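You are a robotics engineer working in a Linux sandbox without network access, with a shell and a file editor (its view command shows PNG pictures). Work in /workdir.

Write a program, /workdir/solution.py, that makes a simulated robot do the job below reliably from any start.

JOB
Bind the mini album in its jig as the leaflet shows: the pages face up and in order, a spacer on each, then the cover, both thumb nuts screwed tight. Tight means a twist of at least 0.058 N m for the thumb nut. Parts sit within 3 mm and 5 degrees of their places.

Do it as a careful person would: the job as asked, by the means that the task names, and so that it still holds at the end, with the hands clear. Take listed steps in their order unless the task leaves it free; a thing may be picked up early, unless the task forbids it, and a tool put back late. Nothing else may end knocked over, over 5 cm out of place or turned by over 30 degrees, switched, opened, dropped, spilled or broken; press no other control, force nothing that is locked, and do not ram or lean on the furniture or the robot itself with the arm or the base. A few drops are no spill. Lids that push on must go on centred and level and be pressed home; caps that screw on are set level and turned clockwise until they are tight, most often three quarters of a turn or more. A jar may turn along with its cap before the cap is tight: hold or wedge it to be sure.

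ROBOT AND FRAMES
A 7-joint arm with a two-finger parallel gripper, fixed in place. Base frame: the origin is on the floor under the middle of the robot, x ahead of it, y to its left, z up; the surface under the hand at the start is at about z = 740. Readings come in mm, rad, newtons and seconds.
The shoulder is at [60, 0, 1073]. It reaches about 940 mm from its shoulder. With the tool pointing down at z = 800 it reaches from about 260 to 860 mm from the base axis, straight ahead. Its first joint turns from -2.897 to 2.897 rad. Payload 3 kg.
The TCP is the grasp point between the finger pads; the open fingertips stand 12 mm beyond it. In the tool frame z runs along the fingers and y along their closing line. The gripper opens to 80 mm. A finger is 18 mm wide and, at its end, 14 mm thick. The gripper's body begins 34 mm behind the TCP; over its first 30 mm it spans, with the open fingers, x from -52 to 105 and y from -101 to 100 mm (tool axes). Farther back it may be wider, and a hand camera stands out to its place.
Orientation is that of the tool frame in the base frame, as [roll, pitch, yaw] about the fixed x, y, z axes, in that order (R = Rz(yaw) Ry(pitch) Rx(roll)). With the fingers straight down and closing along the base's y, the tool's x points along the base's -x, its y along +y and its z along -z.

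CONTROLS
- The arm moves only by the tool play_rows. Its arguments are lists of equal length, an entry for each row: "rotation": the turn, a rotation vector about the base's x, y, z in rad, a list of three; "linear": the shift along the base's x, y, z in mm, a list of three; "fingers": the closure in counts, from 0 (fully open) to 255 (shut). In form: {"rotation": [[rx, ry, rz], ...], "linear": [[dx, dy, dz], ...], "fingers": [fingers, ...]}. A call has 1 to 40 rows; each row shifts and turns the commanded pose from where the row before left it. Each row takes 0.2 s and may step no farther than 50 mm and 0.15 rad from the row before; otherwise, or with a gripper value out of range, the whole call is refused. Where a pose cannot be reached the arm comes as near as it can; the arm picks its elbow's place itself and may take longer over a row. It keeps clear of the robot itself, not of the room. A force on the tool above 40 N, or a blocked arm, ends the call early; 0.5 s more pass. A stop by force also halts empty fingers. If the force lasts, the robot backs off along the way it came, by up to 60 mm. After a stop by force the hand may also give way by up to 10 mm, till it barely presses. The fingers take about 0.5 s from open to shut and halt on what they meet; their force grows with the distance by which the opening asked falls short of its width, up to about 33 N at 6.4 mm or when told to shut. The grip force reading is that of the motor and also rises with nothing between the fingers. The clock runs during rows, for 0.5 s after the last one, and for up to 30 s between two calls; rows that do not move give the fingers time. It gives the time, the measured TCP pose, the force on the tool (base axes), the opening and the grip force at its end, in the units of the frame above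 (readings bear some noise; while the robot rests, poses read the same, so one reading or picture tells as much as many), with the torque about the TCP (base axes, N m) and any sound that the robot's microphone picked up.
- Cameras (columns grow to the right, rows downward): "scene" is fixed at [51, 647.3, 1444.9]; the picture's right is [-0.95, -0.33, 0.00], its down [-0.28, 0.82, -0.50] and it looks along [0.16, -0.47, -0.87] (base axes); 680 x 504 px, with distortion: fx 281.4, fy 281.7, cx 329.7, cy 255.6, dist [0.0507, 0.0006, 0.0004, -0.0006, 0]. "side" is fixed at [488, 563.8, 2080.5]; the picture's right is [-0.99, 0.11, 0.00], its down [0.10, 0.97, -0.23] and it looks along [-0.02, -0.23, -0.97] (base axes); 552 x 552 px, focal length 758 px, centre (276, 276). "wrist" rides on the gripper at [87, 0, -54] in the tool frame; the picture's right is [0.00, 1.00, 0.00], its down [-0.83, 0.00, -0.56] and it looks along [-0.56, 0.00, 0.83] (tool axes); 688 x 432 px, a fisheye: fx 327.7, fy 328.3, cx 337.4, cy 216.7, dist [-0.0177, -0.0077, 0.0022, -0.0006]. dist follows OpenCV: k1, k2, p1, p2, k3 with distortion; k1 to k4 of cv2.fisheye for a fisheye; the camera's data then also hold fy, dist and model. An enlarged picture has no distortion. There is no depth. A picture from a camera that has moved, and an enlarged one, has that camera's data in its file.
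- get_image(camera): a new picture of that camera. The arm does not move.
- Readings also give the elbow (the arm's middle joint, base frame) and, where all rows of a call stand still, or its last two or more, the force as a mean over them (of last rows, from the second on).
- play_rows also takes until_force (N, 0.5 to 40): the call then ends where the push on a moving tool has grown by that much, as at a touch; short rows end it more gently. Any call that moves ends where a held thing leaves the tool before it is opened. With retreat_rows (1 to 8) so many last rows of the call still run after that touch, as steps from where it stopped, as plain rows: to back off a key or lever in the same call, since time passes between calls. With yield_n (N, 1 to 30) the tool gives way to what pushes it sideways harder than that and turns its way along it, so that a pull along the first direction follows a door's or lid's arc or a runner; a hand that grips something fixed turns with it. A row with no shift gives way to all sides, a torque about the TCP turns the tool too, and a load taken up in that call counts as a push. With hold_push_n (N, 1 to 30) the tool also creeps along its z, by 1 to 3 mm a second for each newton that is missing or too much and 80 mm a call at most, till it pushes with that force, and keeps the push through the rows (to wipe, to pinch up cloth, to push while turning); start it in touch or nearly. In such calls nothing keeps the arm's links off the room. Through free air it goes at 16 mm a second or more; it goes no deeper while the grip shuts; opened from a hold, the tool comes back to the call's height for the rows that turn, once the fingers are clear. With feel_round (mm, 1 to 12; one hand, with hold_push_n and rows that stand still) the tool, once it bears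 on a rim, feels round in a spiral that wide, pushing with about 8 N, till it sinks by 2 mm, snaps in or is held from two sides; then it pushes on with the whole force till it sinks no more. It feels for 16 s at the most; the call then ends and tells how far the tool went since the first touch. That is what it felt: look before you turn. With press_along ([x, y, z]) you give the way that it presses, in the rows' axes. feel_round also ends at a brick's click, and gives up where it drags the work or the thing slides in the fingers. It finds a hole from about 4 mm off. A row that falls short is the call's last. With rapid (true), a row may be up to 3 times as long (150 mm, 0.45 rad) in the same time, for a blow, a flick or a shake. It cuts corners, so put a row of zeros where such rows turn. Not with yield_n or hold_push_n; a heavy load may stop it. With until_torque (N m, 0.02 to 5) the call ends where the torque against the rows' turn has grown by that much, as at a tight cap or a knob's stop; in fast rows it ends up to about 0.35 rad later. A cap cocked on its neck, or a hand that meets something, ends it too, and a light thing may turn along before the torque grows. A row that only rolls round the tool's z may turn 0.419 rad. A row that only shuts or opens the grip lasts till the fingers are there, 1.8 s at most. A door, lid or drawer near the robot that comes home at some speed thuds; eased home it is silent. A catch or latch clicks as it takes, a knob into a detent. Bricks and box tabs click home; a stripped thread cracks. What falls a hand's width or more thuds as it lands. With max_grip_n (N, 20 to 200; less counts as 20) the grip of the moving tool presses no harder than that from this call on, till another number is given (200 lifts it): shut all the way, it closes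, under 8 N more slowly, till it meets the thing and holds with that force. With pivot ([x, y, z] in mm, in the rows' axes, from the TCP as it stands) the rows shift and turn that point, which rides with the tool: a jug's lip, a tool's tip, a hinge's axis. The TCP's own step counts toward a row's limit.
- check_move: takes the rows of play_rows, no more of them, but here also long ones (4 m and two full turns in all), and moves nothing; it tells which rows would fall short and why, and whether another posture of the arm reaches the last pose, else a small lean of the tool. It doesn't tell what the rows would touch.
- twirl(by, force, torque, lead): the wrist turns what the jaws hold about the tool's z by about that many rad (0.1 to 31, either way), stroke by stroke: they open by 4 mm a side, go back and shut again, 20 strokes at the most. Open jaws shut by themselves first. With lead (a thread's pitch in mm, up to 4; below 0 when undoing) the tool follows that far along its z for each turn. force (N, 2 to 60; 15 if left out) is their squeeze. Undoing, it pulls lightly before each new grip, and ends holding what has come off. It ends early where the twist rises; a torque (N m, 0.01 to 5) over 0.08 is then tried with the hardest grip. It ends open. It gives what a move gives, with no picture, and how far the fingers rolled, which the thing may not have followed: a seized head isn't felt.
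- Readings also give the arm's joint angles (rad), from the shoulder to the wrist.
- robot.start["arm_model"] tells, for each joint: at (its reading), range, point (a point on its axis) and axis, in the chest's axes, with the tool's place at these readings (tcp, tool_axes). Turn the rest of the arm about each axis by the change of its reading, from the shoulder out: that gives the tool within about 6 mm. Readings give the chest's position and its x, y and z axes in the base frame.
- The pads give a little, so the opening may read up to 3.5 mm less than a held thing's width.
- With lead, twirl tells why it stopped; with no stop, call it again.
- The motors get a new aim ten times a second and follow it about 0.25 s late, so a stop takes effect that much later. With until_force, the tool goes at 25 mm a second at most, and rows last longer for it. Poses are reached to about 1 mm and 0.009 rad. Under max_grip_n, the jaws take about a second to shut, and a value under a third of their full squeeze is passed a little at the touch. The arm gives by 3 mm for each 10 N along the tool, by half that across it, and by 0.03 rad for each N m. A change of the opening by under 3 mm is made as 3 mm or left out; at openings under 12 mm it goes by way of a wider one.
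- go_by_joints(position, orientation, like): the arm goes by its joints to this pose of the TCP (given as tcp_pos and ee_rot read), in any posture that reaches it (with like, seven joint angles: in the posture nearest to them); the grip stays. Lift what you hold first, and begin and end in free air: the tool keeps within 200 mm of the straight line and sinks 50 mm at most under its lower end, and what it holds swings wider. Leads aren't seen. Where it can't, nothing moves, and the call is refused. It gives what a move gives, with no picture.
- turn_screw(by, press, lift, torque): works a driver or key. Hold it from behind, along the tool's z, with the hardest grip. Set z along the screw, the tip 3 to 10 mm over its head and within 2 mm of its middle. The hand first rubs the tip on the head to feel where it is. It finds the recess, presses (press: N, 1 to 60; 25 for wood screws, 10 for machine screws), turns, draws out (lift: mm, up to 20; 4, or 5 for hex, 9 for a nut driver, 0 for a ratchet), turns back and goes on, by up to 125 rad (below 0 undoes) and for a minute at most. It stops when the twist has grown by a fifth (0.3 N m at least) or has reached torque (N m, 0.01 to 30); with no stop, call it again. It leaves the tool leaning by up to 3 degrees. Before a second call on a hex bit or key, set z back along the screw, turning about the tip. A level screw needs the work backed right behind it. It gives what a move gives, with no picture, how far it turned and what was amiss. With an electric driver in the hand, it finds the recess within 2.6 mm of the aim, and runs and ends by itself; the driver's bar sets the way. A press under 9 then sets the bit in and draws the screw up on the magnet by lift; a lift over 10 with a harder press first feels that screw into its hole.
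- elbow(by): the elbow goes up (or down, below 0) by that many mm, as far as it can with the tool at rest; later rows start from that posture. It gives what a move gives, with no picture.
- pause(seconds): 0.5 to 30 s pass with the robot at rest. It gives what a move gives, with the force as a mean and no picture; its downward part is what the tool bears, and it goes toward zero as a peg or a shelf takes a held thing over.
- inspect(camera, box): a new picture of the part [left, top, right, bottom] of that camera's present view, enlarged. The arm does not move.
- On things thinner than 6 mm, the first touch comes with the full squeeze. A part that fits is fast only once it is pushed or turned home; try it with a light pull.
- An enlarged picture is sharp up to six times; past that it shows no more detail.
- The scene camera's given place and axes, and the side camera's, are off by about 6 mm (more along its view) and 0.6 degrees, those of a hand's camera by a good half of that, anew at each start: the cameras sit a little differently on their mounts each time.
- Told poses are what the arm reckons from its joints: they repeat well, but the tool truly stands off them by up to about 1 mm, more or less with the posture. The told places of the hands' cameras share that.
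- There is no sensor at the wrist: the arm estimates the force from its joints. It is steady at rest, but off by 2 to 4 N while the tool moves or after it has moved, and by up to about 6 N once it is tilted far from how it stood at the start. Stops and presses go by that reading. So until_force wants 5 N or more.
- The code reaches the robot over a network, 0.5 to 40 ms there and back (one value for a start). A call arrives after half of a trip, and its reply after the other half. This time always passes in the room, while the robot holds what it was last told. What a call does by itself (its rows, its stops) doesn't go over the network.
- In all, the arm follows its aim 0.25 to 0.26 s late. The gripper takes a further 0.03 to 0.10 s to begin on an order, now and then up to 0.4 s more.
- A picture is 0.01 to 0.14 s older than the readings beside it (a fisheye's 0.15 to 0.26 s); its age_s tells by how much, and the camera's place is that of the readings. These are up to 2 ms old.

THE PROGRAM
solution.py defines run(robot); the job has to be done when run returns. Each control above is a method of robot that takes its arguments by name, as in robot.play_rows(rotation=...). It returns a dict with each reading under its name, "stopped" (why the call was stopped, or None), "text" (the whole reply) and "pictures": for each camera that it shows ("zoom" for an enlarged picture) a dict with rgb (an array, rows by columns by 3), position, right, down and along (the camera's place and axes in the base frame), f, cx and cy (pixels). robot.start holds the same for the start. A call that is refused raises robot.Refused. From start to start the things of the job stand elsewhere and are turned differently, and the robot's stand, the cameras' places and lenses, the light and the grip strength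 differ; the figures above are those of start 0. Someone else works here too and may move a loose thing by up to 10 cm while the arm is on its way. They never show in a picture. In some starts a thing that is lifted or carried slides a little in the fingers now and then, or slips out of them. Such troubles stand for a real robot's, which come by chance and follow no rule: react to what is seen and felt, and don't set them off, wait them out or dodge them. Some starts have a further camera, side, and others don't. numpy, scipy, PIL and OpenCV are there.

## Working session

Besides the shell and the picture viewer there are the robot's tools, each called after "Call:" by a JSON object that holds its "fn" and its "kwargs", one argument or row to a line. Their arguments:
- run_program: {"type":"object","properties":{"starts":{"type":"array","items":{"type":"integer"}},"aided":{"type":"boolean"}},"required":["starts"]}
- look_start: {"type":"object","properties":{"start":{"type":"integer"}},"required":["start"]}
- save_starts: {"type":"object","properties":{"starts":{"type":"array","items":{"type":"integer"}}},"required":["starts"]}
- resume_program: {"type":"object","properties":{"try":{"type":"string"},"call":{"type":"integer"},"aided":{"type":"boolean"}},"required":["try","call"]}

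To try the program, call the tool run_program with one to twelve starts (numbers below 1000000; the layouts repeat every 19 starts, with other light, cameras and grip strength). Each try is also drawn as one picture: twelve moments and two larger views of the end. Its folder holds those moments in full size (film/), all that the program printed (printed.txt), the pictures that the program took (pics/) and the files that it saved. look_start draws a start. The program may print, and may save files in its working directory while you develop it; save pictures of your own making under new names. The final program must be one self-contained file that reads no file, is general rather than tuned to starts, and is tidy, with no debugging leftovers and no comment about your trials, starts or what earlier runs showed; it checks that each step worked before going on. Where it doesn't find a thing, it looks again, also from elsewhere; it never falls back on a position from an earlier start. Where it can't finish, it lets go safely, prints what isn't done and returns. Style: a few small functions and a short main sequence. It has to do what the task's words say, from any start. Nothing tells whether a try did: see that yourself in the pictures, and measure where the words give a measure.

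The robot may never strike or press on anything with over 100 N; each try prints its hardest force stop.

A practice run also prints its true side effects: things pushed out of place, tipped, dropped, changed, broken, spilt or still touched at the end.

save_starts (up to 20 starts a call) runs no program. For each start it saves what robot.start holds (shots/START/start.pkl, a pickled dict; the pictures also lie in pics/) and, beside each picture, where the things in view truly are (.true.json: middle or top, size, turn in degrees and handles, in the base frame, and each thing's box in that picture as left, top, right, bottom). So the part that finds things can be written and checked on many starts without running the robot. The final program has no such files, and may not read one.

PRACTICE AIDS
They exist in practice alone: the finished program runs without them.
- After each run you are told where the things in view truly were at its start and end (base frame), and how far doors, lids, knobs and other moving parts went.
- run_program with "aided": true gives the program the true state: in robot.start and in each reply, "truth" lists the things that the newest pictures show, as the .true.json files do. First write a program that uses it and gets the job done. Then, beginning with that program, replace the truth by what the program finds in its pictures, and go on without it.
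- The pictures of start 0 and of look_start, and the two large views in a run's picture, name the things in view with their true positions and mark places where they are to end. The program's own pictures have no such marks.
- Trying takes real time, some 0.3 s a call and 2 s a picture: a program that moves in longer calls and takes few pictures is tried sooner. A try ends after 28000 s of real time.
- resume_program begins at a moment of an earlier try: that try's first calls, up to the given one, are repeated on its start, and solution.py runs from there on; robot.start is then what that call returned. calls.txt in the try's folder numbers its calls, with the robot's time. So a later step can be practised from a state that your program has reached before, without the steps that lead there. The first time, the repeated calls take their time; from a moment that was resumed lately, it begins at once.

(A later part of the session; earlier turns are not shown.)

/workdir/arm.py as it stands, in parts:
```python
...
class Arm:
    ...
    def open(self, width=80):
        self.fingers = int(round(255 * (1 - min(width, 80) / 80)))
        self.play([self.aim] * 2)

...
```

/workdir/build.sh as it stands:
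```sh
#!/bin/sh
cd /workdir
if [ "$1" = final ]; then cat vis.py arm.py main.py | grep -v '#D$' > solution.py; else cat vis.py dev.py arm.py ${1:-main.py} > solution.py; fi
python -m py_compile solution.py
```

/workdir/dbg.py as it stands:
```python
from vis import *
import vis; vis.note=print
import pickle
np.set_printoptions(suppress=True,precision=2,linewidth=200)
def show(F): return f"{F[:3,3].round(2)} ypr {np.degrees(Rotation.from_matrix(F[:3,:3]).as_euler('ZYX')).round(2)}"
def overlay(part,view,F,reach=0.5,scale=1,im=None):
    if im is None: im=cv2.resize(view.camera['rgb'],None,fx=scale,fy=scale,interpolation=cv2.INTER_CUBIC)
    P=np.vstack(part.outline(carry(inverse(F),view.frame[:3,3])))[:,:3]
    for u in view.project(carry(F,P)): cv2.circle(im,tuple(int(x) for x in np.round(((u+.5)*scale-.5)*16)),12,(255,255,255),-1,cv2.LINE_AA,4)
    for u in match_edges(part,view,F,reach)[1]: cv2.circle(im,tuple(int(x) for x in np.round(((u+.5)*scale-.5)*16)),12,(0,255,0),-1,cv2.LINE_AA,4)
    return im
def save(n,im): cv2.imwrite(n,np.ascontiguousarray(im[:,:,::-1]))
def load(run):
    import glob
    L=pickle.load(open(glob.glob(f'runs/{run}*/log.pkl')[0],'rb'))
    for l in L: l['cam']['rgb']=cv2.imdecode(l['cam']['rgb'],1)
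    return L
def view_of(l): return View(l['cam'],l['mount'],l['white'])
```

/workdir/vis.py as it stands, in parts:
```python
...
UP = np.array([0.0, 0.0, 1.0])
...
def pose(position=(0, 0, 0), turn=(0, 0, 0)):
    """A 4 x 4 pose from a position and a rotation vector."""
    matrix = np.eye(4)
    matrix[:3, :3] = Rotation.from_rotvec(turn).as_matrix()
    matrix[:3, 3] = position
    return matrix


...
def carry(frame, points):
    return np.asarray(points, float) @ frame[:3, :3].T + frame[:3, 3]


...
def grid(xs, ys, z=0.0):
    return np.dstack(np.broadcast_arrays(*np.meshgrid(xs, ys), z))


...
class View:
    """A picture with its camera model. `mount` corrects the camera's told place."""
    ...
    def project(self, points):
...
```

```bash
cd /workdir && cat arm.py dev.py
```

```text
SHOULDER = (60, 0, 1073)
CROSSING = 835
FINGERTIP = 12
ZOOM = [184, 70, 494, 420]
HALF_TURN = pose(turn=np.pi * UP)
QUARTER_TURN = pose(turn=np.pi / 2 * UP)


class Slipped(Exception):
    """The held thing is no longer in the fingers."""


class Unfinished(Exception):
    """The job cannot be taken further."""


def hand_over(frame, offset=(0, 0, 0)):
    """The tool pose with the fingers pointing at the face of `frame` and closing along its y."""
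    return frame @ pose(offset, (0, np.pi, 0))


def backed(tool, by):
    return tool @ pose(-by * UP)


def wrap(angle):
    return (angle + np.pi) % (2 * np.pi) - np.pi


def wrist_twist(tool):
    """About how far the last joint stands from the middle of its range at this tool pose."""
    return wrap(yaw_of(tool) + np.pi - np.arctan2(tool[1, 3], tool[0, 3] - SHOULDER[0]) - np.pi / 4)


def in_reach(tool):
    """The wrist lies 207 mm behind the TCP and 88 mm to any side; the stretched arm brings it 719 mm out."""
    x, y, z = carry(inverse(backed(tool, 207)), SHOULDER)
    return np.hypot(np.hypot(x, y) - 88, z) < 714


def gaps(tool, opening, obstacles):
    """How far the fingers, the hand, its bracket, its camera and the wrist each stay from the points."""
    x, y, z = carry(inverse(tool), obstacles).T
    boxes = [(-9, 9, opening / 2, opening / 2 + 14, FINGERTIP), (-21, 21, -102, 102, -37), (-52, 0, -16, 16, -48),
             (0, 110, -25, 25, -51), (-45, 45, -45, 45, -120)]
    return np.array([np.max([back - x, x - front, inner - abs(y), abs(y) - outer, z - end], 0).min()
                     for back, front, inner, outer, end in boxes])


def path(start, end, step, twist):
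    """Poses along a straight line, turning the short way unless the wrist's `twist` leaves no room for it."""
    shift = end[:3, 3] - start[:3, 3]
    spin = wrap(yaw_of(end) - yaw_of(start))
    twist += spin + wrap(wrist_twist(end) - wrist_twist(start) - spin)
    spin += wrap(twist) - twist
    lean = Rotation.from_matrix((pose(turn=spin * UP) @ start)[:3, :3].T @ end[:3, :3]).as_rotvec()
    count = int(np.ceil(max(np.linalg.norm(shift) / step, (abs(spin) + np.linalg.norm(lean)) / 0.14) - 0.01))
    poses = []
    for part in np.linspace(0, 1, count + 1)[1:]:
        poses.append(pose(turn=part * spin * UP) @ start @ pose(turn=part * lean))
        poses[-1][:3, 3] = start[:3, 3] + part * shift
    return poses


class Arm:
    """Keeps track of the commanded pose, the fingers and the wrist camera's corrections."""

    def __init__(self, robot):
        self.robot, self.reading = robot, robot.start
        self.aim, self.fingers, self.mount, self.white = self.tool, 0, np.eye(4), None

    @property
    def tool(self):
        return pose(self.reading["tcp_pos"], Rotation.from_euler("xyz", self.reading["ee_rot"]).as_rotvec())

    def play(self, poses, **options):
        """One row for each pose; False if the call ended early. What is rounded off a row goes into the next."""
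        for first in range(0, len(poses), 40):
            shifts, turns = [], []
            for target in poses[first:first + 40]:
                shifts.append(np.round(target[:3, 3] - self.aim[:3, 3], 1))
                turns.append(np.round(Rotation.from_matrix(target[:3, :3] @ self.aim[:3, :3].T).as_rotvec(), 3))
                position = self.aim[:3, 3] + shifts[-1]
                self.aim = pose(turn=turns[-1]) @ self.aim
                self.aim[:3, 3] = position
            self.reading = self.robot.play_rows(rotation=np.array(turns).tolist(), linear=np.array(shifts).tolist(),
                                                fingers=[self.fingers] * len(turns), **options)
            if self.reading["stopped"] or "out of reach" in self.reading["text"]:
                note("STOP", (self.reading["stopped"] or self.reading["text"].split("out of reach")[1])[:90], self.reading["tcp_pos"], self.reading["force"], self.reading["width"], self.reading["clock"])  #D
                self.aim = self.tool
                if "left the tool" in self.reading["text"]:
                    raise Slipped
                return False
        return True

    def move(self, *targets, step=35, rest=3, **options):
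        """Goes through the targets. Coming to rest in free air, it draws its record of the aim toward the reading."""
        poses, twist = [], -self.reading["joint angles"][6] - np.pi / 4
        for start, end in zip((self.aim, *targets), targets):
            poses += path(start, end, step, twist)
        arrived = self.play(poses + [targets[-1]] * rest, **options)
        error = inverse(self.aim) @ self.tool
        if rest and np.linalg.norm(error[:3, 3]) < 1.2:
            self.aim = self.aim @ pose(0.3 * error[:3, 3], 0.3 * Rotation.from_matrix(error[:3, :3]).as_rotvec())
        return arrived

    def travel(self, target, album):
        """Up over the posts, across in front of the leaflet, and down."""
        ends = [lifted(end, max(0, CROSSING - end[2, 3])) for end in (self.aim, target)]
        fronts = [pose(min(0, 30 - (inverse(album) @ end)[1, 3]) * album[:3, 1]) @ end for end in ends]
        return self.move(ends[0], step=12, rest=0) and self.move(*fronts, ends[1], target)

    def open(self, width=80):
        self.fingers = int(round(255 * (1 - min(width, 80) / 80)))
        self.play([self.aim] * 2)

    def shut(self, force=20):
        self.fingers = 255
        self.play([self.aim] * 2, max_grip_n=force)
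        return self.reading["width"]

    def twirl(self, by, torque):
        """Screws what stands between the jaws; True if the twist rose to the torque."""
        self.reading = self.robot.twirl(by=by, lead=PITCH, torque=torque)
        self.aim, self.fingers = self.tool, int(255 * (1 - self.reading["width"] / 80))
        note("twirl", torque, self.reading["stopped"], self.reading.get("fingers rolled"), self.reading["tcp_pos"], self.reading["force"], self.reading["width"], self.reading["joint angles"][6], "CRACK" * ("crack" in self.reading["text"]))  #D
        if "hold nothing" in self.reading["text"]:
            raise Slipped
        return "rose to the torque" in self.reading["text"]

    def look(self, box=None):
        reply = self.robot.inspect(camera="wrist", box=box) if box else self.robot.get_image(camera="wrist")
        LOG.append(dict(cam=reply["pictures"]["zoom" if box else "wrist"], tool=self.tool, aim=self.aim.copy(), mount=self.mount, white=self.white, tag=TAG[0]))  #D
        return View(reply["pictures"]["zoom" if box else "wrist"], self.mount, self.white)


import pickle
LOG, TAG = [], [""]
np.set_printoptions(suppress=True, precision=2, linewidth=200, legacy="1.25")
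def show(F): return f"{F[:3,3].round(2)} ypr {np.degrees(Rotation.from_matrix(F[:3,:3]).as_euler('ZYX')).round(2)}"
NOTES = []
def note(*a): NOTES.append(f"[{len(LOG)-1}] " + " ".join(str(x) for x in a))
def dump():
    open("notes.txt", "w").write("\n".join(NOTES) + "\n")
    for l in LOG:
        l["cam"] = dict(l["cam"]); l["cam"]["rgb"] = cv2.imencode(".png", l["cam"]["rgb"])[1]
    pickle.dump(LOG, open("log.pkl", "wb"))
```

```bash
cd /workdir && ls && ls shots | head -50 && ls runs | tail -30 && ls shots/$(ls shots | head -1)/pics && cat shots/$(ls shots | head -1)/pics/*scene*.true.json | head -80
```

```text
__pycache__
arm.py
arm_v020.py
build.sh
cal.pkl
colstat.py
dbg.py
dev.py
drop.py
dsum.py
e10.py
e4.py
e5.py
e6.py
e7.py
e8.py
e9.py
explore1.py
explore2.py
explore3.py
m0.pkl
main.py
main_drop.py
main_v020.py
main_v021.py
main_v1.py
mont.py
pics
runs
shots
solution.py
start0
summ.py
t1.py
t10.py
t11.py
t12.py
t13.py
t14.py
t15.py
t16.py
t17.py
t18.py
t19.py
t2.py
t20.py
t21.py
t22.py
t23.py
t24.py
t25.py
t26.py
t27.py
t28.py
t29.py
t3.py
t30.py
t31.py
t32.py
t33.py
t34.py
t35.py
t4.py
t5.py
t6.py
t7.py
t8.py
t9.py
tl.py
v
vis.py
vis_old.py
vis_v020.py
0
1
10
11
12
13
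14
15
16
17
18
2
3
4
5
6
7
8
9
020_start42
020_start45
020_start47
020_start48
020_start49
020_start50
021_start52
021_start53
021_start54
021_start55
021_start56
021_start57
021_start58
021_start59
021_start60
021_start62
021_start65
021_start69
022_start19
022_start20
022_start22
022_start26
022_start31
022_start36
023_start20
023_start24
023_start26
023_start31
023_start34
023_start36
000_scene.json
000_scene.png
000_scene.true.json
000_side.json
000_side.png
000_side.true.json
000_wrist.json
000_wrist.png
000_wrist.true.json
{"time_s": 0.0, "things": [{"name": "heart page", "centre": [331.0, 414.0, 755.0], "size": [140.0, 58.0, 6.0], "yaw": -29.0, "tilt": 0, "foot_top_z": [752.0, 758.0], "box": [235, 260, 283, 309]}, {"name": "spacer strip", "centre": [408.0, 176.0, 754.0], "size": [140.0, 16.0, 4.0], "yaw": -37.0, "tilt": 0, "foot_top_z": [752.0, 756.0], "box": [258, 194, 284, 227]}, {"name": "star page", "centre": [570.0, 105.0, 755.0], "size": [140.0, 58.0, 6.0], "yaw": -64.0, "tilt": 0, "foot_top_z": [752.0, 758.0], "box": [224, 166, 244, 199]}, {"name": "spacer strip", "centre": [428.0, 204.0, 754.0], "size": [140.0, 16.0, 4.0], "yaw": -37.0, "tilt": 0, "foot_top_z": [752.0, 756.0], "box": [248, 199, 273, 231]}, {"name": "leaf page", "centre": [285.0, 337.0, 755.0], "size": [140.0, 58.0, 6.0], "yaw": -32.0, "tilt": 0, "foot_top_z": [752.0, 758.0], "box": [264, 242, 309, 289]}, {"name": "spacer strip", "centre": [449.0, 231.0, 754.0], "size": [140.0, 16.0, 4.0], "yaw": -37.0, "tilt": 0, "foot_top_z": [752.0, 756.0], "box": [238, 204, 263, 237]}, {"name": "butterfly page", "centre": [726.0, 193.0, 755.0], "size": [140.0, 58.0, 6.0], "yaw": -58.0, "tilt": 0, "foot_top_z": [752.0, 758.0], "box": [166, 172, 187, 207]}, {"name": "spacer strip", "centre": [469.0, 258.0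, 754.0], "size": [140.0, 16.0, 4.0], "yaw": -37.0, "tilt": 0, "foot_top_z": [752.0, 756.0], "box": [227, 208, 252, 242]}, {"name": "flower page", "centre": [377.0, 491.0, 755.0], "size": [140.0, 58.0, 6.0], "yaw": -33.0, "tilt": 0, "foot_top_z": [752.0, 758.0], "box": [206, 279, 252, 333]}, {"name": "spacer strip", "centre": [489.0, 285.0, 754.0], "size": [140.0, 16.0, 4.0], "yaw": -37.0, "tilt": 0, "foot_top_z": [752.0, 756.0], "box": [217, 213, 242, 249]}, {"name": "album cover", "centre": [648.0, 149.0, 753.0], "size": [140.0, 58.0, 3.0], "yaw": -60.0, "tilt": 0, "foot_top_z": [752.0, 755.0], "box": [196, 168, 215, 203]}, {"name": "thumb nut", "centre": [436.0, 554.0, 746.0], "size": [18.0, 18.0, 12.0], "yaw": 18.0, "tilt": 0, "foot_top_z": [740.0, 752.0], "box": [191, 317, 200, 326]}, {"name": "thumb nut", "centre": [597.0, 430.0, 746.0], "size": [18.0, 18.0, 12.0], "yaw": 108.0, "tilt": 0, "foot_top_z": [740.0, 752.0], "box": [165, 259, 174, 266]}, {"name": "spacer rest", "centre": [449.0, 231.0, 746.0], "size": [70.0, 165.0, 12.0], "yaw": -37.0, "tilt": 0, "foot_top_z": [740.0, 752.0], "box": [220, 201, 280, 243]}, {"name": "album back", "centre": [559.0, 329.0, 778.0], "size": [140.0, 58.0, 44.0], "yaw": -45.0, "tilt": 0, "foot_top_z": [756.0, 800.0], "box": [182, 214, 216, 257]}, {"name": "page rest", "centre": [648.0, 149.0, 746.0], "size": [110.0, 270.0, 12.0], "yaw": -61.0, "tilt": 0, "foot_top_z": [740.0, 752.0], "box": [160, 167, 250, 207]}]}
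```

```bash
cd /workdir && cat mont.py && cat summ.py && ls runs | sed 's/.*start//' | sort -n | uniq | tr '\n' ' ' && ls runs/021_start53 && head -30 runs/021_start53/notes.txt
```

```text
from dbg import *
import sys
ims=[];cache={}
for a in sys.argv[1:]:
    r,k=a.split(':'); cache.setdefault(r,None)
    if cache[r] is None: cache[r]=load(r)
    i=cache[r][int(k)]['cam']['rgb']
    if i.shape[0]==432: i=i[:400,144:544]
    i=cv2.resize(i,(480,480),interpolation=cv2.INTER_AREA if i.shape[0]>480 else cv2.INTER_CUBIC); cv2.putText(i,a,(4,16),0,.55,(255,255,0),1,cv2.LINE_AA); ims.append(i)
while len(ims)>4 and len(ims)%4: ims.append(ims[0]*0)
save('v/a.png',np.vstack([np.hstack(ims[i:i+4]) for i in range(0,len(ims),4)]))
import sys,glob,re
for d in sorted(glob.glob(f'runs/{sys.argv[1]}_*'),key=lambda d:int(d.split('start')[1])):
    try: N=open(d+'/notes.txt').read().splitlines()
    except OSError: print(d,'no notes'); continue
    print('==',d,'levels',sum(' level ' in l for l in N),'| looks',N[-1].split(']')[0][1:],'|',N[-1][-14:])
    for l in N:
        w=l.split()
        odd=any(k in l for k in ('STOP','FAILED','CRACK','FAR'))
        if w[1]=='close':
            q=float(re.search(r' ([\d.]+) \[',l)[1]); odd|=q<0.72
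        if w[1]=='hold': odd|=float(w[2])>0 and 'slid' not in N[N.index(l)+1]
        if w[1]=='on': odd|=float(l.split(']')[1].split()[-1])>1.0
        if w[1]=='posts': odd|=max(abs(float(x)) for x in l.split('[')[2].split(']')[0].split())>1.3
        if w[1]=='PLACED':
            v=[float(x) for x in re.search(r'\[([^\]]*)\] ypr',l[6:])[1].split()]
            q=max(eval(re.findall(r'\[[^\[\]]*\]',l)[-1])); odd|=abs(v[2])>1.6 or q<0.75
        if w[1]=='level': odd|=float(re.search(r' q ([\d.]+)',l)[1])<0.6
        if w[1]=='nut':
            a,b=[[float(x) for x in g.split()] for g in re.findall(r'\[([^\]]*)\] ypr',l[6:])]
            odd|=max(abs(p-q) for p,q in zip(a,b))>1.3
        if w[1]=='twirl': odd|=w[2]!='0.11'
        if odd: print('  ',l[:int(sys.argv[2]) if len(sys.argv)>2 else 170])
0 3 9 11 19 20 22 24 26 31 32 34 35 36 40 41 42 43 44 45 46 47 48 49 50 52 53 54 55 56 57 58 59 60 62 65 69 calls.txt
film
film.png
log.pkl
notes.txt
pics
printed.txt
solution.py
[-1] album guess 0.88 [ 302. -448.  759.] ypr [44.  0.  0.]
[0] album 0.93 0.99 [ 294.39 -451.65  750.06] ypr [44.13  0.01  0.02]
[8] mount [ 0.47 -1.08 -7.32] ypr [-0.26 -0.35 -0.33] album [ 293.69 -452.77  758.55] ypr [-135.09    0.04   -0.05] 1.0
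[8] leaflet [164.95   0.14   1.05] -201 218
[9]   seen 0.73 0.99 True [-235. -109.   -4.]
[9]   seen 0.3 0.2 True [-232.  -70.   -5.]
[9] hold -3.75 [-234.8  -109.22   -4.08] ypr [-3.63 -0.02  0.04] lean 0.0 0.0 1.0 [120.7 108.7  82.  130.3 124.5]
[10] close heart page 0.88 [ 383.22 -209.42  753.32] ypr [-138.75   -0.06   -0.49] twist -2.65 1.836
[10] at grip [ 0.  -0.2 -0.1] [2.2, -0.1, 2.2]
[11]   level 44 err [[-0.18, -0.38, 0.98], [-0.18, 0.17, 0.73]] q 0.9 off [[-0.18, -0.38], [-0.18, 0.17]] F 0.8 held [0.2 0.2 8.1] 57.0
[12]   level 37.5 err [[-0.19, 0.22, -0.41], [-0.19, 0.11, -0.16]] q 0.88 off [[-0.19, 0.22], [-0.19, 0.11]] F 0.5 held [0.  0.  8.3] 57.0
[13]   posts [-0.13  0.23 -0.07] 0.87
[13]   level 34 err [[-0.01, 0.16, 0.32], [-0.01, 0.04, 0.5]] q 0.84 off [[0.12, -0.03], [0.12, -0.24]] F 0.1 held [-0.2  0.2  8.2] 57.0
[14]   level 28.5 err [[-0.23, 0.56, 3.34], [-0.23, 0.37, 3.45]] q 0.84 off [[-0.23, 0.56], [-0.23, 0.37]] F 6.0 held [0.2 0.1 7.3] 57.0
[15]   posts [-0.45  0.15  0.1 ] 0.93
[15]   level 34 err [[-0.3, 0.38, -0.4], [-0.3, 0.19, -0.05]] q 0.83 off [[0.15, 0.2], [0.15, 0.06]] F -0.3 held [0.3 0.1 7.5] 57.0
[16]   level 28.5 err [[0.41, 0.33, 0.49], [0.41, 0.24, 0.2]] q 0.85 off [[0.41, 0.33], [0.41, 0.24]] F 1.6 held [0.2 0.3 7.3] 57.0
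[17]   posts [ 0.33 -0.46 -0.38] 0.8
[17] PLACED heart page [-0.24  0.08  0.65] ypr [-0.12  0.11  0.09] [0.96, 0.96, 0.96, 0.96, 0.71, 0.96, 0.03, 0.03, 0.01] 72.9
[18]   seen 0.83 0.9 True [ -42. -212.   -4.]
[18]   seen 0.81 0.92 True [-60. -76.  -3.]
[18]   seen 0.81 0.91 True [ -51. -144.   -4.]
[18]   seen 0.8 0.91 True [ -46. -178.   -4.]
[18]   seen 0.79 0.92 True [ -55. -110.   -3.]
[18]   seen 0.73 0.69 True [-281. -113.   -4.]
[18]   seen 0.66 0.24 True [-182. -119.   -4.]
[18] hold -3.01 [ -41.7  -211.8    -3.72] ypr [ 7.53 -0.04  0.05] lean 0.0 0.0 1.0 [125.7  55.6 130.5 126.1 123. ]
[19] close spacer strip 0.84 [ 174.49 -273.53  756.28] ypr [-127.43    0.31    0.1 ] twist -1.86 0.171
[19] at grip [ 0.1 -0.1  0.1] [0.3, -0.1, 2.0]
[20]   level 44 err [[0.53, 0.28, -0.93], [0.53, 0.39, -0.48]] q 0.86 off [[0.53, 0.28], [0.53, 0.39]] F 0.6 held [-0.3  0.3  9.3] 14.8
```

View /workdir/start0/pics/000_scene.png

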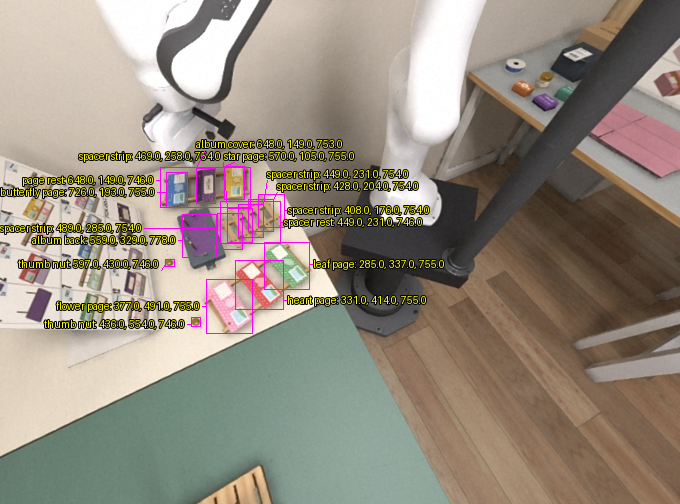

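```bash
cd /workdir && cat dbg.py && cat t30.py | head -40 && cat > t36.py <<'EOF'
from dbg import *
import glob,re
seen={}
for d in sorted(glob.glob('runs/02[01]_*')+glob.glob('runs/01[789]_*')):
    s=int(d.split('start')[1])
    try: N=open(d+'/notes.txt').read()
    except OSError: continue
    if 'leaflet' in N: seen[s%19]=d
print(sorted(seen.items()))
EOF
python t36.py
```

```text
from vis import *
import vis; vis.note=print
import pickle
np.set_printoptions(suppress=True,precision=2,linewidth=200)
def show(F): return f"{F[:3,3].round(2)} ypr {np.degrees(Rotation.from_matrix(F[:3,:3]).as_euler('ZYX')).round(2)}"
def overlay(part,view,F,reach=0.5,scale=1,im=None):
    if im is None: im=cv2.resize(view.camera['rgb'],None,fx=scale,fy=scale,interpolation=cv2.INTER_CUBIC)
    P=np.vstack(part.outline(carry(inverse(F),view.frame[:3,3])))[:,:3]
    for u in view.project(carry(F,P)): cv2.circle(im,tuple(int(x) for x in np.round(((u+.5)*scale-.5)*16)),12,(255,255,255),-1,cv2.LINE_AA,4)
    for u in match_edges(part,view,F,reach)[1]: cv2.circle(im,tuple(int(x) for x in np.round(((u+.5)*scale-.5)*16)),12,(0,255,0),-1,cv2.LINE_AA,4)
    return im
def save(n,im): cv2.imwrite(n,np.ascontiguousarray(im[:,:,::-1]))
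def load(run):
    import glob
    L=pickle.load(open(glob.glob(f'runs/{run}*/log.pkl')[0],'rb'))
    for l in L: l['cam']['rgb']=cv2.imdecode(l['cam']['rgb'],1)
    return L
def view_of(l): return View(l['cam'],l['mount'],l['white'])
import sys,glob,json,re,pickle
import solution as S
from solution import *
from dbg import load
from t24 import album_of
S.note=lambda *a:None
def bench_of(run):
    L=load(run); A=album_of(run); mount=L[-1]['mount']
    pair=[View(L[k]['cam'],mount,L[k]['white']) for k in (1,2)]
    return L,Bench(A,leaflet_points(pair,A),33)
def job(run):
    L,b=bench_of(run); A=b.album; lay=int(run.split('start')[1])%19
    T=[t for f in glob.glob(f'shots/{lay}/pics/*.true.json') for t in json.load(open(f))['things']]
    nuts={tuple(np.round(carry(inverse(A),t['centre'])[:2]/4)*4) for t in T if 'nut' in t['name']}
    k=[i for i,l in enumerate(L) if l['tag'].startswith('nut') and l['cam']['rgb'].shape[0]==432][0]
    view=View(L[k]['cam'],L[k]['mount'],L[k]['white'])
    rng=np.random.default_rng(0); res=[]
    for n in nuts:
        for j in range(40):
            d=0 if j==0 else rng.uniform(30,100); a=rng.uniform(0,7)
            p=np.array(n)+d*np.array([np.cos(a),np.sin(a)])
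            F=level([*carry(A,(*p,0))[:2],750.5],0)
            others=clutter(view,NUT,F)
            allp=np.vstack([b.obstacles(),others[others[:,2]>745]]); allp=allp[allp[:,2]<775]
            if j and (np.linalg.norm(allp[:,:2]-F[:2,3],axis=1).min()<17 or abs(p[0])>325): continue
            c,f,h=min(((drawback(b,NUT,*o,others,[])-3.6,*o) for o in holds(NUT,F)),key=lambda o:o[0])
            g=gaps(f@h,28,b.obstacles())
            res.append((p,c,g.min(),in_reach(f@h),j))
    bad=[r for r in res if r[1]>12 or r[2]<0]
    return f"{run} L{lay} nuts {nuts} n {len(res)} bad {len(bad)} "+" ".join(f"({r[0][0]:.0f},{r[0][1]:.0f}:{r[1]:.0f},{r[2]:.0f}{'' if r[3] else ',R'}{'' if r[4] else '!!'})" for r in bad[:9])
if __name__=='__main__':
    from multiprocessing import Pool
    runs=['019_start44','019_start46','020_start48','020_start50']
    with Pool(2) as P:
        for r in P.imap(job,runs): print(r,flush=True)
[(0, 'runs/021_start57'), (1, 'runs/021_start58'), (2, 'runs/021_start59'), (3, 'runs/021_start60'), (4, 'runs/020_start42'), (5, 'runs/021_start62'), (6, 'runs/019_start44'), (7, 'runs/020_start45'), (8, 'runs/021_start65'), (9, 'runs/020_start47'), (10, 'runs/020_start48'), (11, 'runs/020_start49'), (12, 'runs/021_start69'), (13, 'runs/018_start32'), (14, 'runs/021_start52'), (15, 'runs/021_start53'), (16, 'runs/021_start54'), (17, 'runs/021_start55'), (18, 'runs/021_start56')]
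```

```bash
cd /workdir && cat t24.py | head -12; cat >> t36.py <<'EOF'
ims=[]
for lay,d in sorted(seen.items()):
    run=d[5:]; L=load(run); N=open(d+'/notes.txt').read().splitlines()
    l=[x for x in N if ' mount ' in x][0]
    g=[[float(v) for v in x.split()] for x in re.findall(r'\[([^\]]*)\]',l)[1:]]
    A=pose(g[2],Rotation.from_euler('ZYX',np.radians(g[3])).as_rotvec())
    l=[x for x in N if ' leaflet ' in x][0]
    x=[float(v) for v in re.findall(r'\[([^\]]*)\]',l)[1].split()]; left,right=map(float,l.split()[-2:])
    S=A@pose((0,x[0],0),x[1]*UP)@pose(turn=(x[2],0,0))
    v=View(L[1]['cam'],L[-1]['mount'],L[1]['white'])
    P=carry(S,grid(np.linspace(left-15,right+15,470),np.linspace(290,-30,320)))
    im=cv2.remap(v.camera['rgb'],v.project(P).astype(np.float32),None,cv2.INTER_CUBIC)
    cv2.putText(im,f'L{lay}',(4,16),0,.55,(255,0,0),2,cv2.LINE_AA); ims.append(im)
ims.append(ims[0]*0)
save('v/a.png',np.vstack([np.hstack(ims[i:i+4]) for i in range(0,20,4)]))
EOF
python t36.py >/dev/null
```

```text
from dbg import *
import re,json
def album_of(run):
    N=open(f'runs/{run}/notes.txt').read()
    m=re.search(r'album \[(.*?)\] ypr \[(.*?)\] [\d.]+\n\[\d+\] leaf',N); p=np.array(m[1].split(),float); e=np.radians(np.array(m[2].split(),float))
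    return pose(p,Rotation.from_euler('ZYX',e).as_rotvec())
if __name__=='__main__':
  run='017_start20'; L=load(run); A=album_of(run)
  ims=[]
  for k in (3,4,8,95):
    v=view_of(L[k]); v.mount=L[95]['mount']
    P=grid(np.arange(-110,110,.25),np.arange(70,-90,-.25),0)
```

View /workdir/v/a.png

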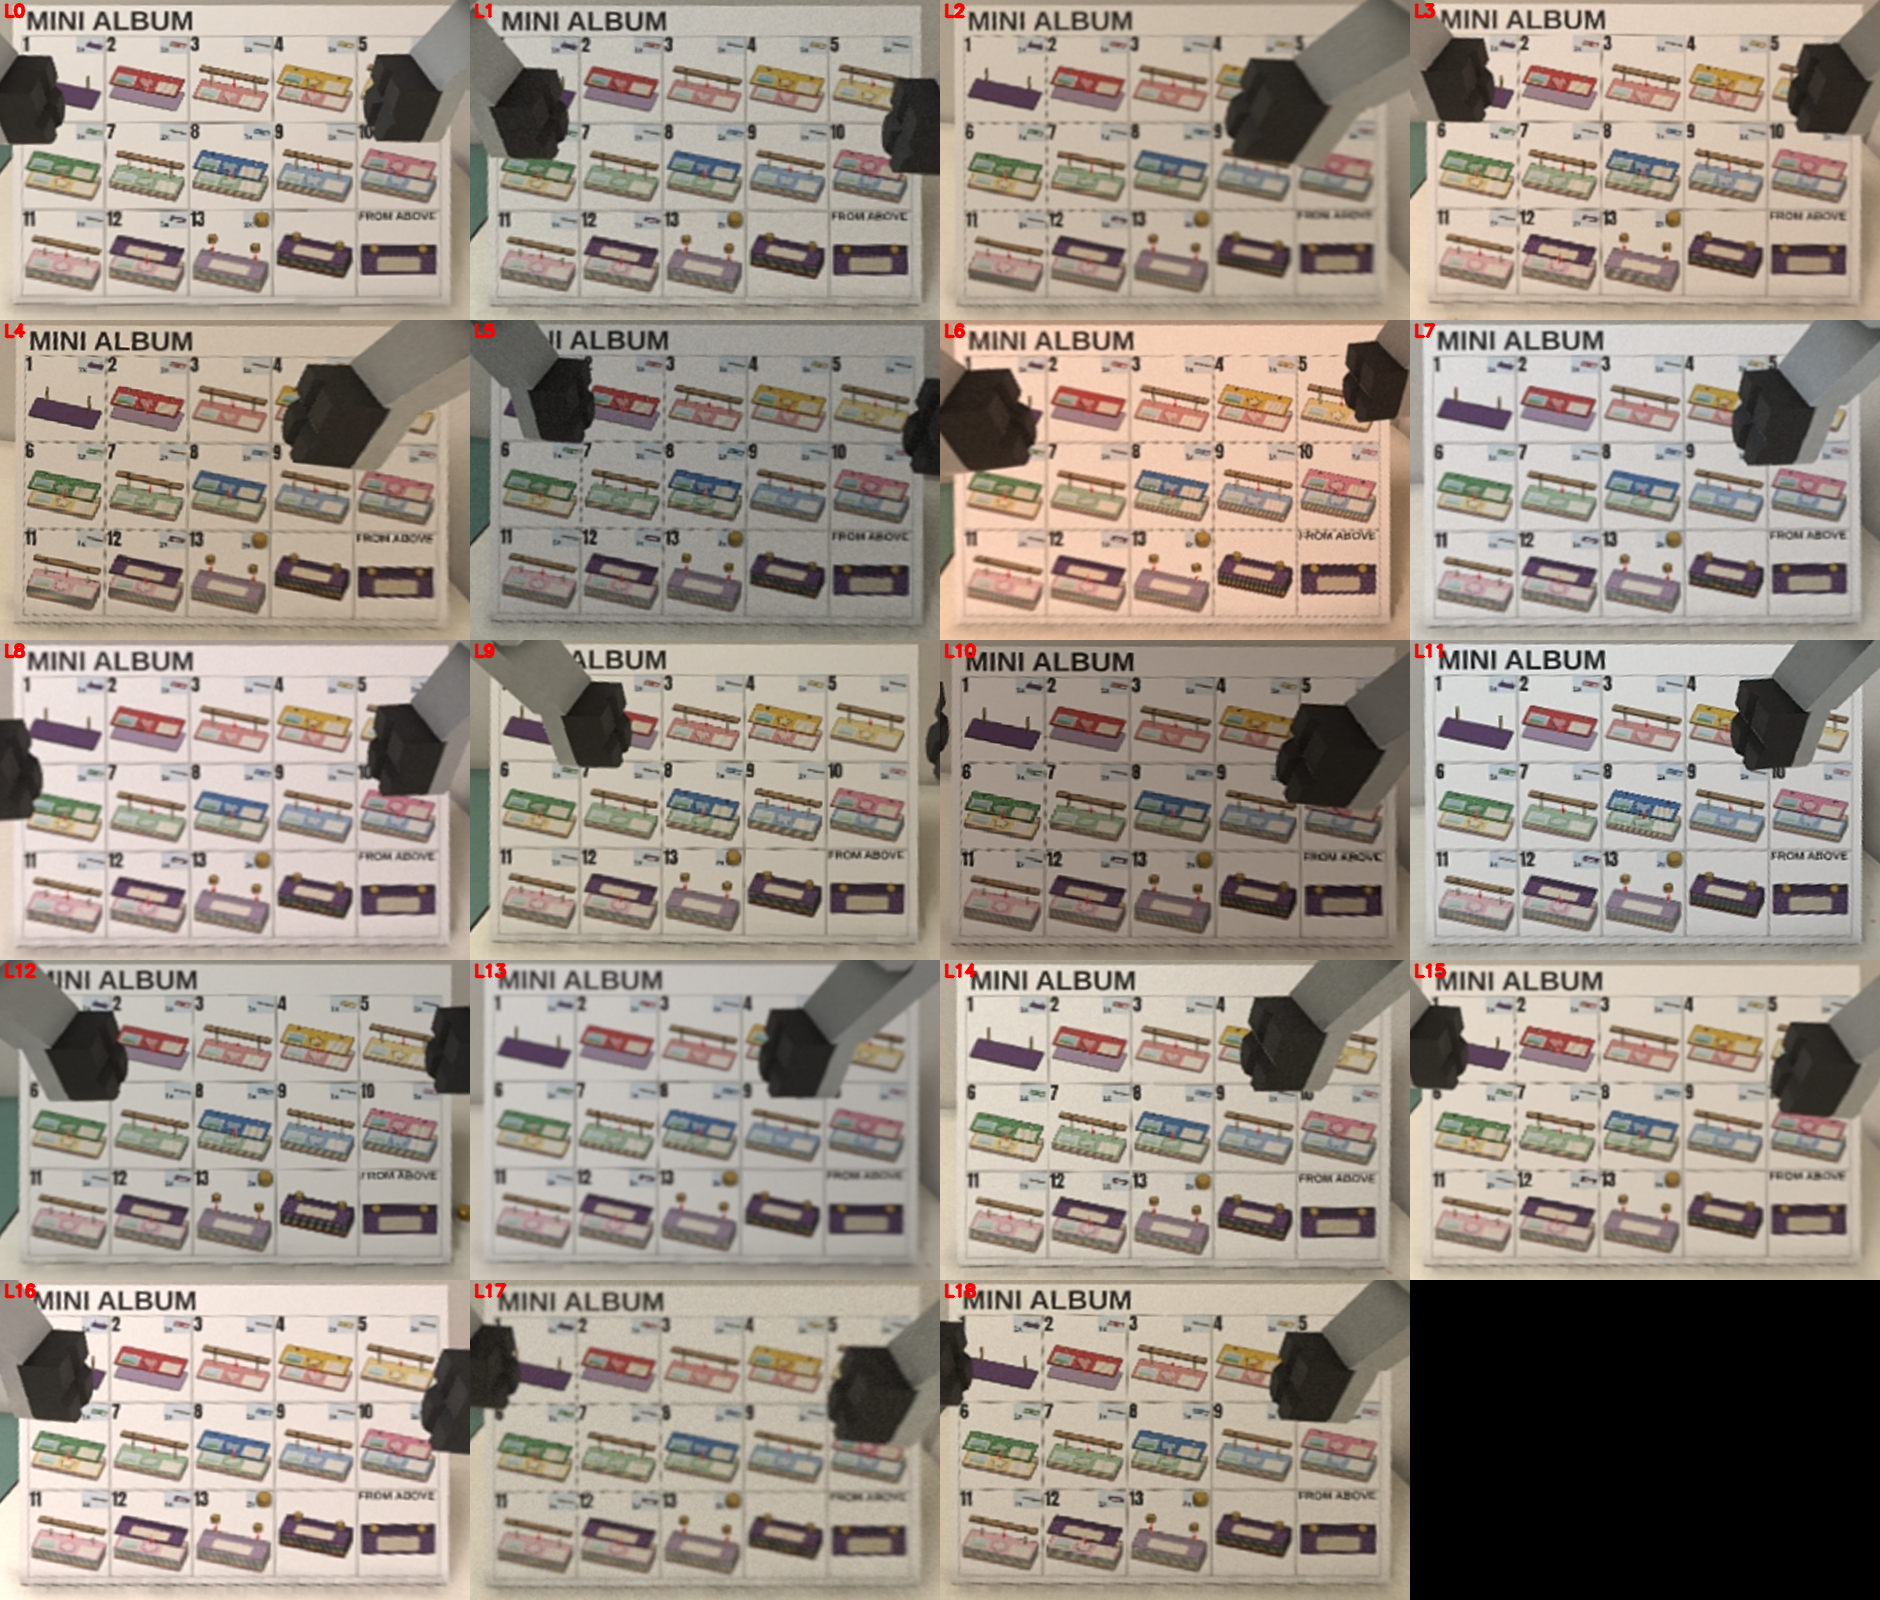

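```bash
cd /workdir && ./build.sh && grep -c "drop" solution.py; wc -l solution.py
```

```text
0
900 solution.py
```

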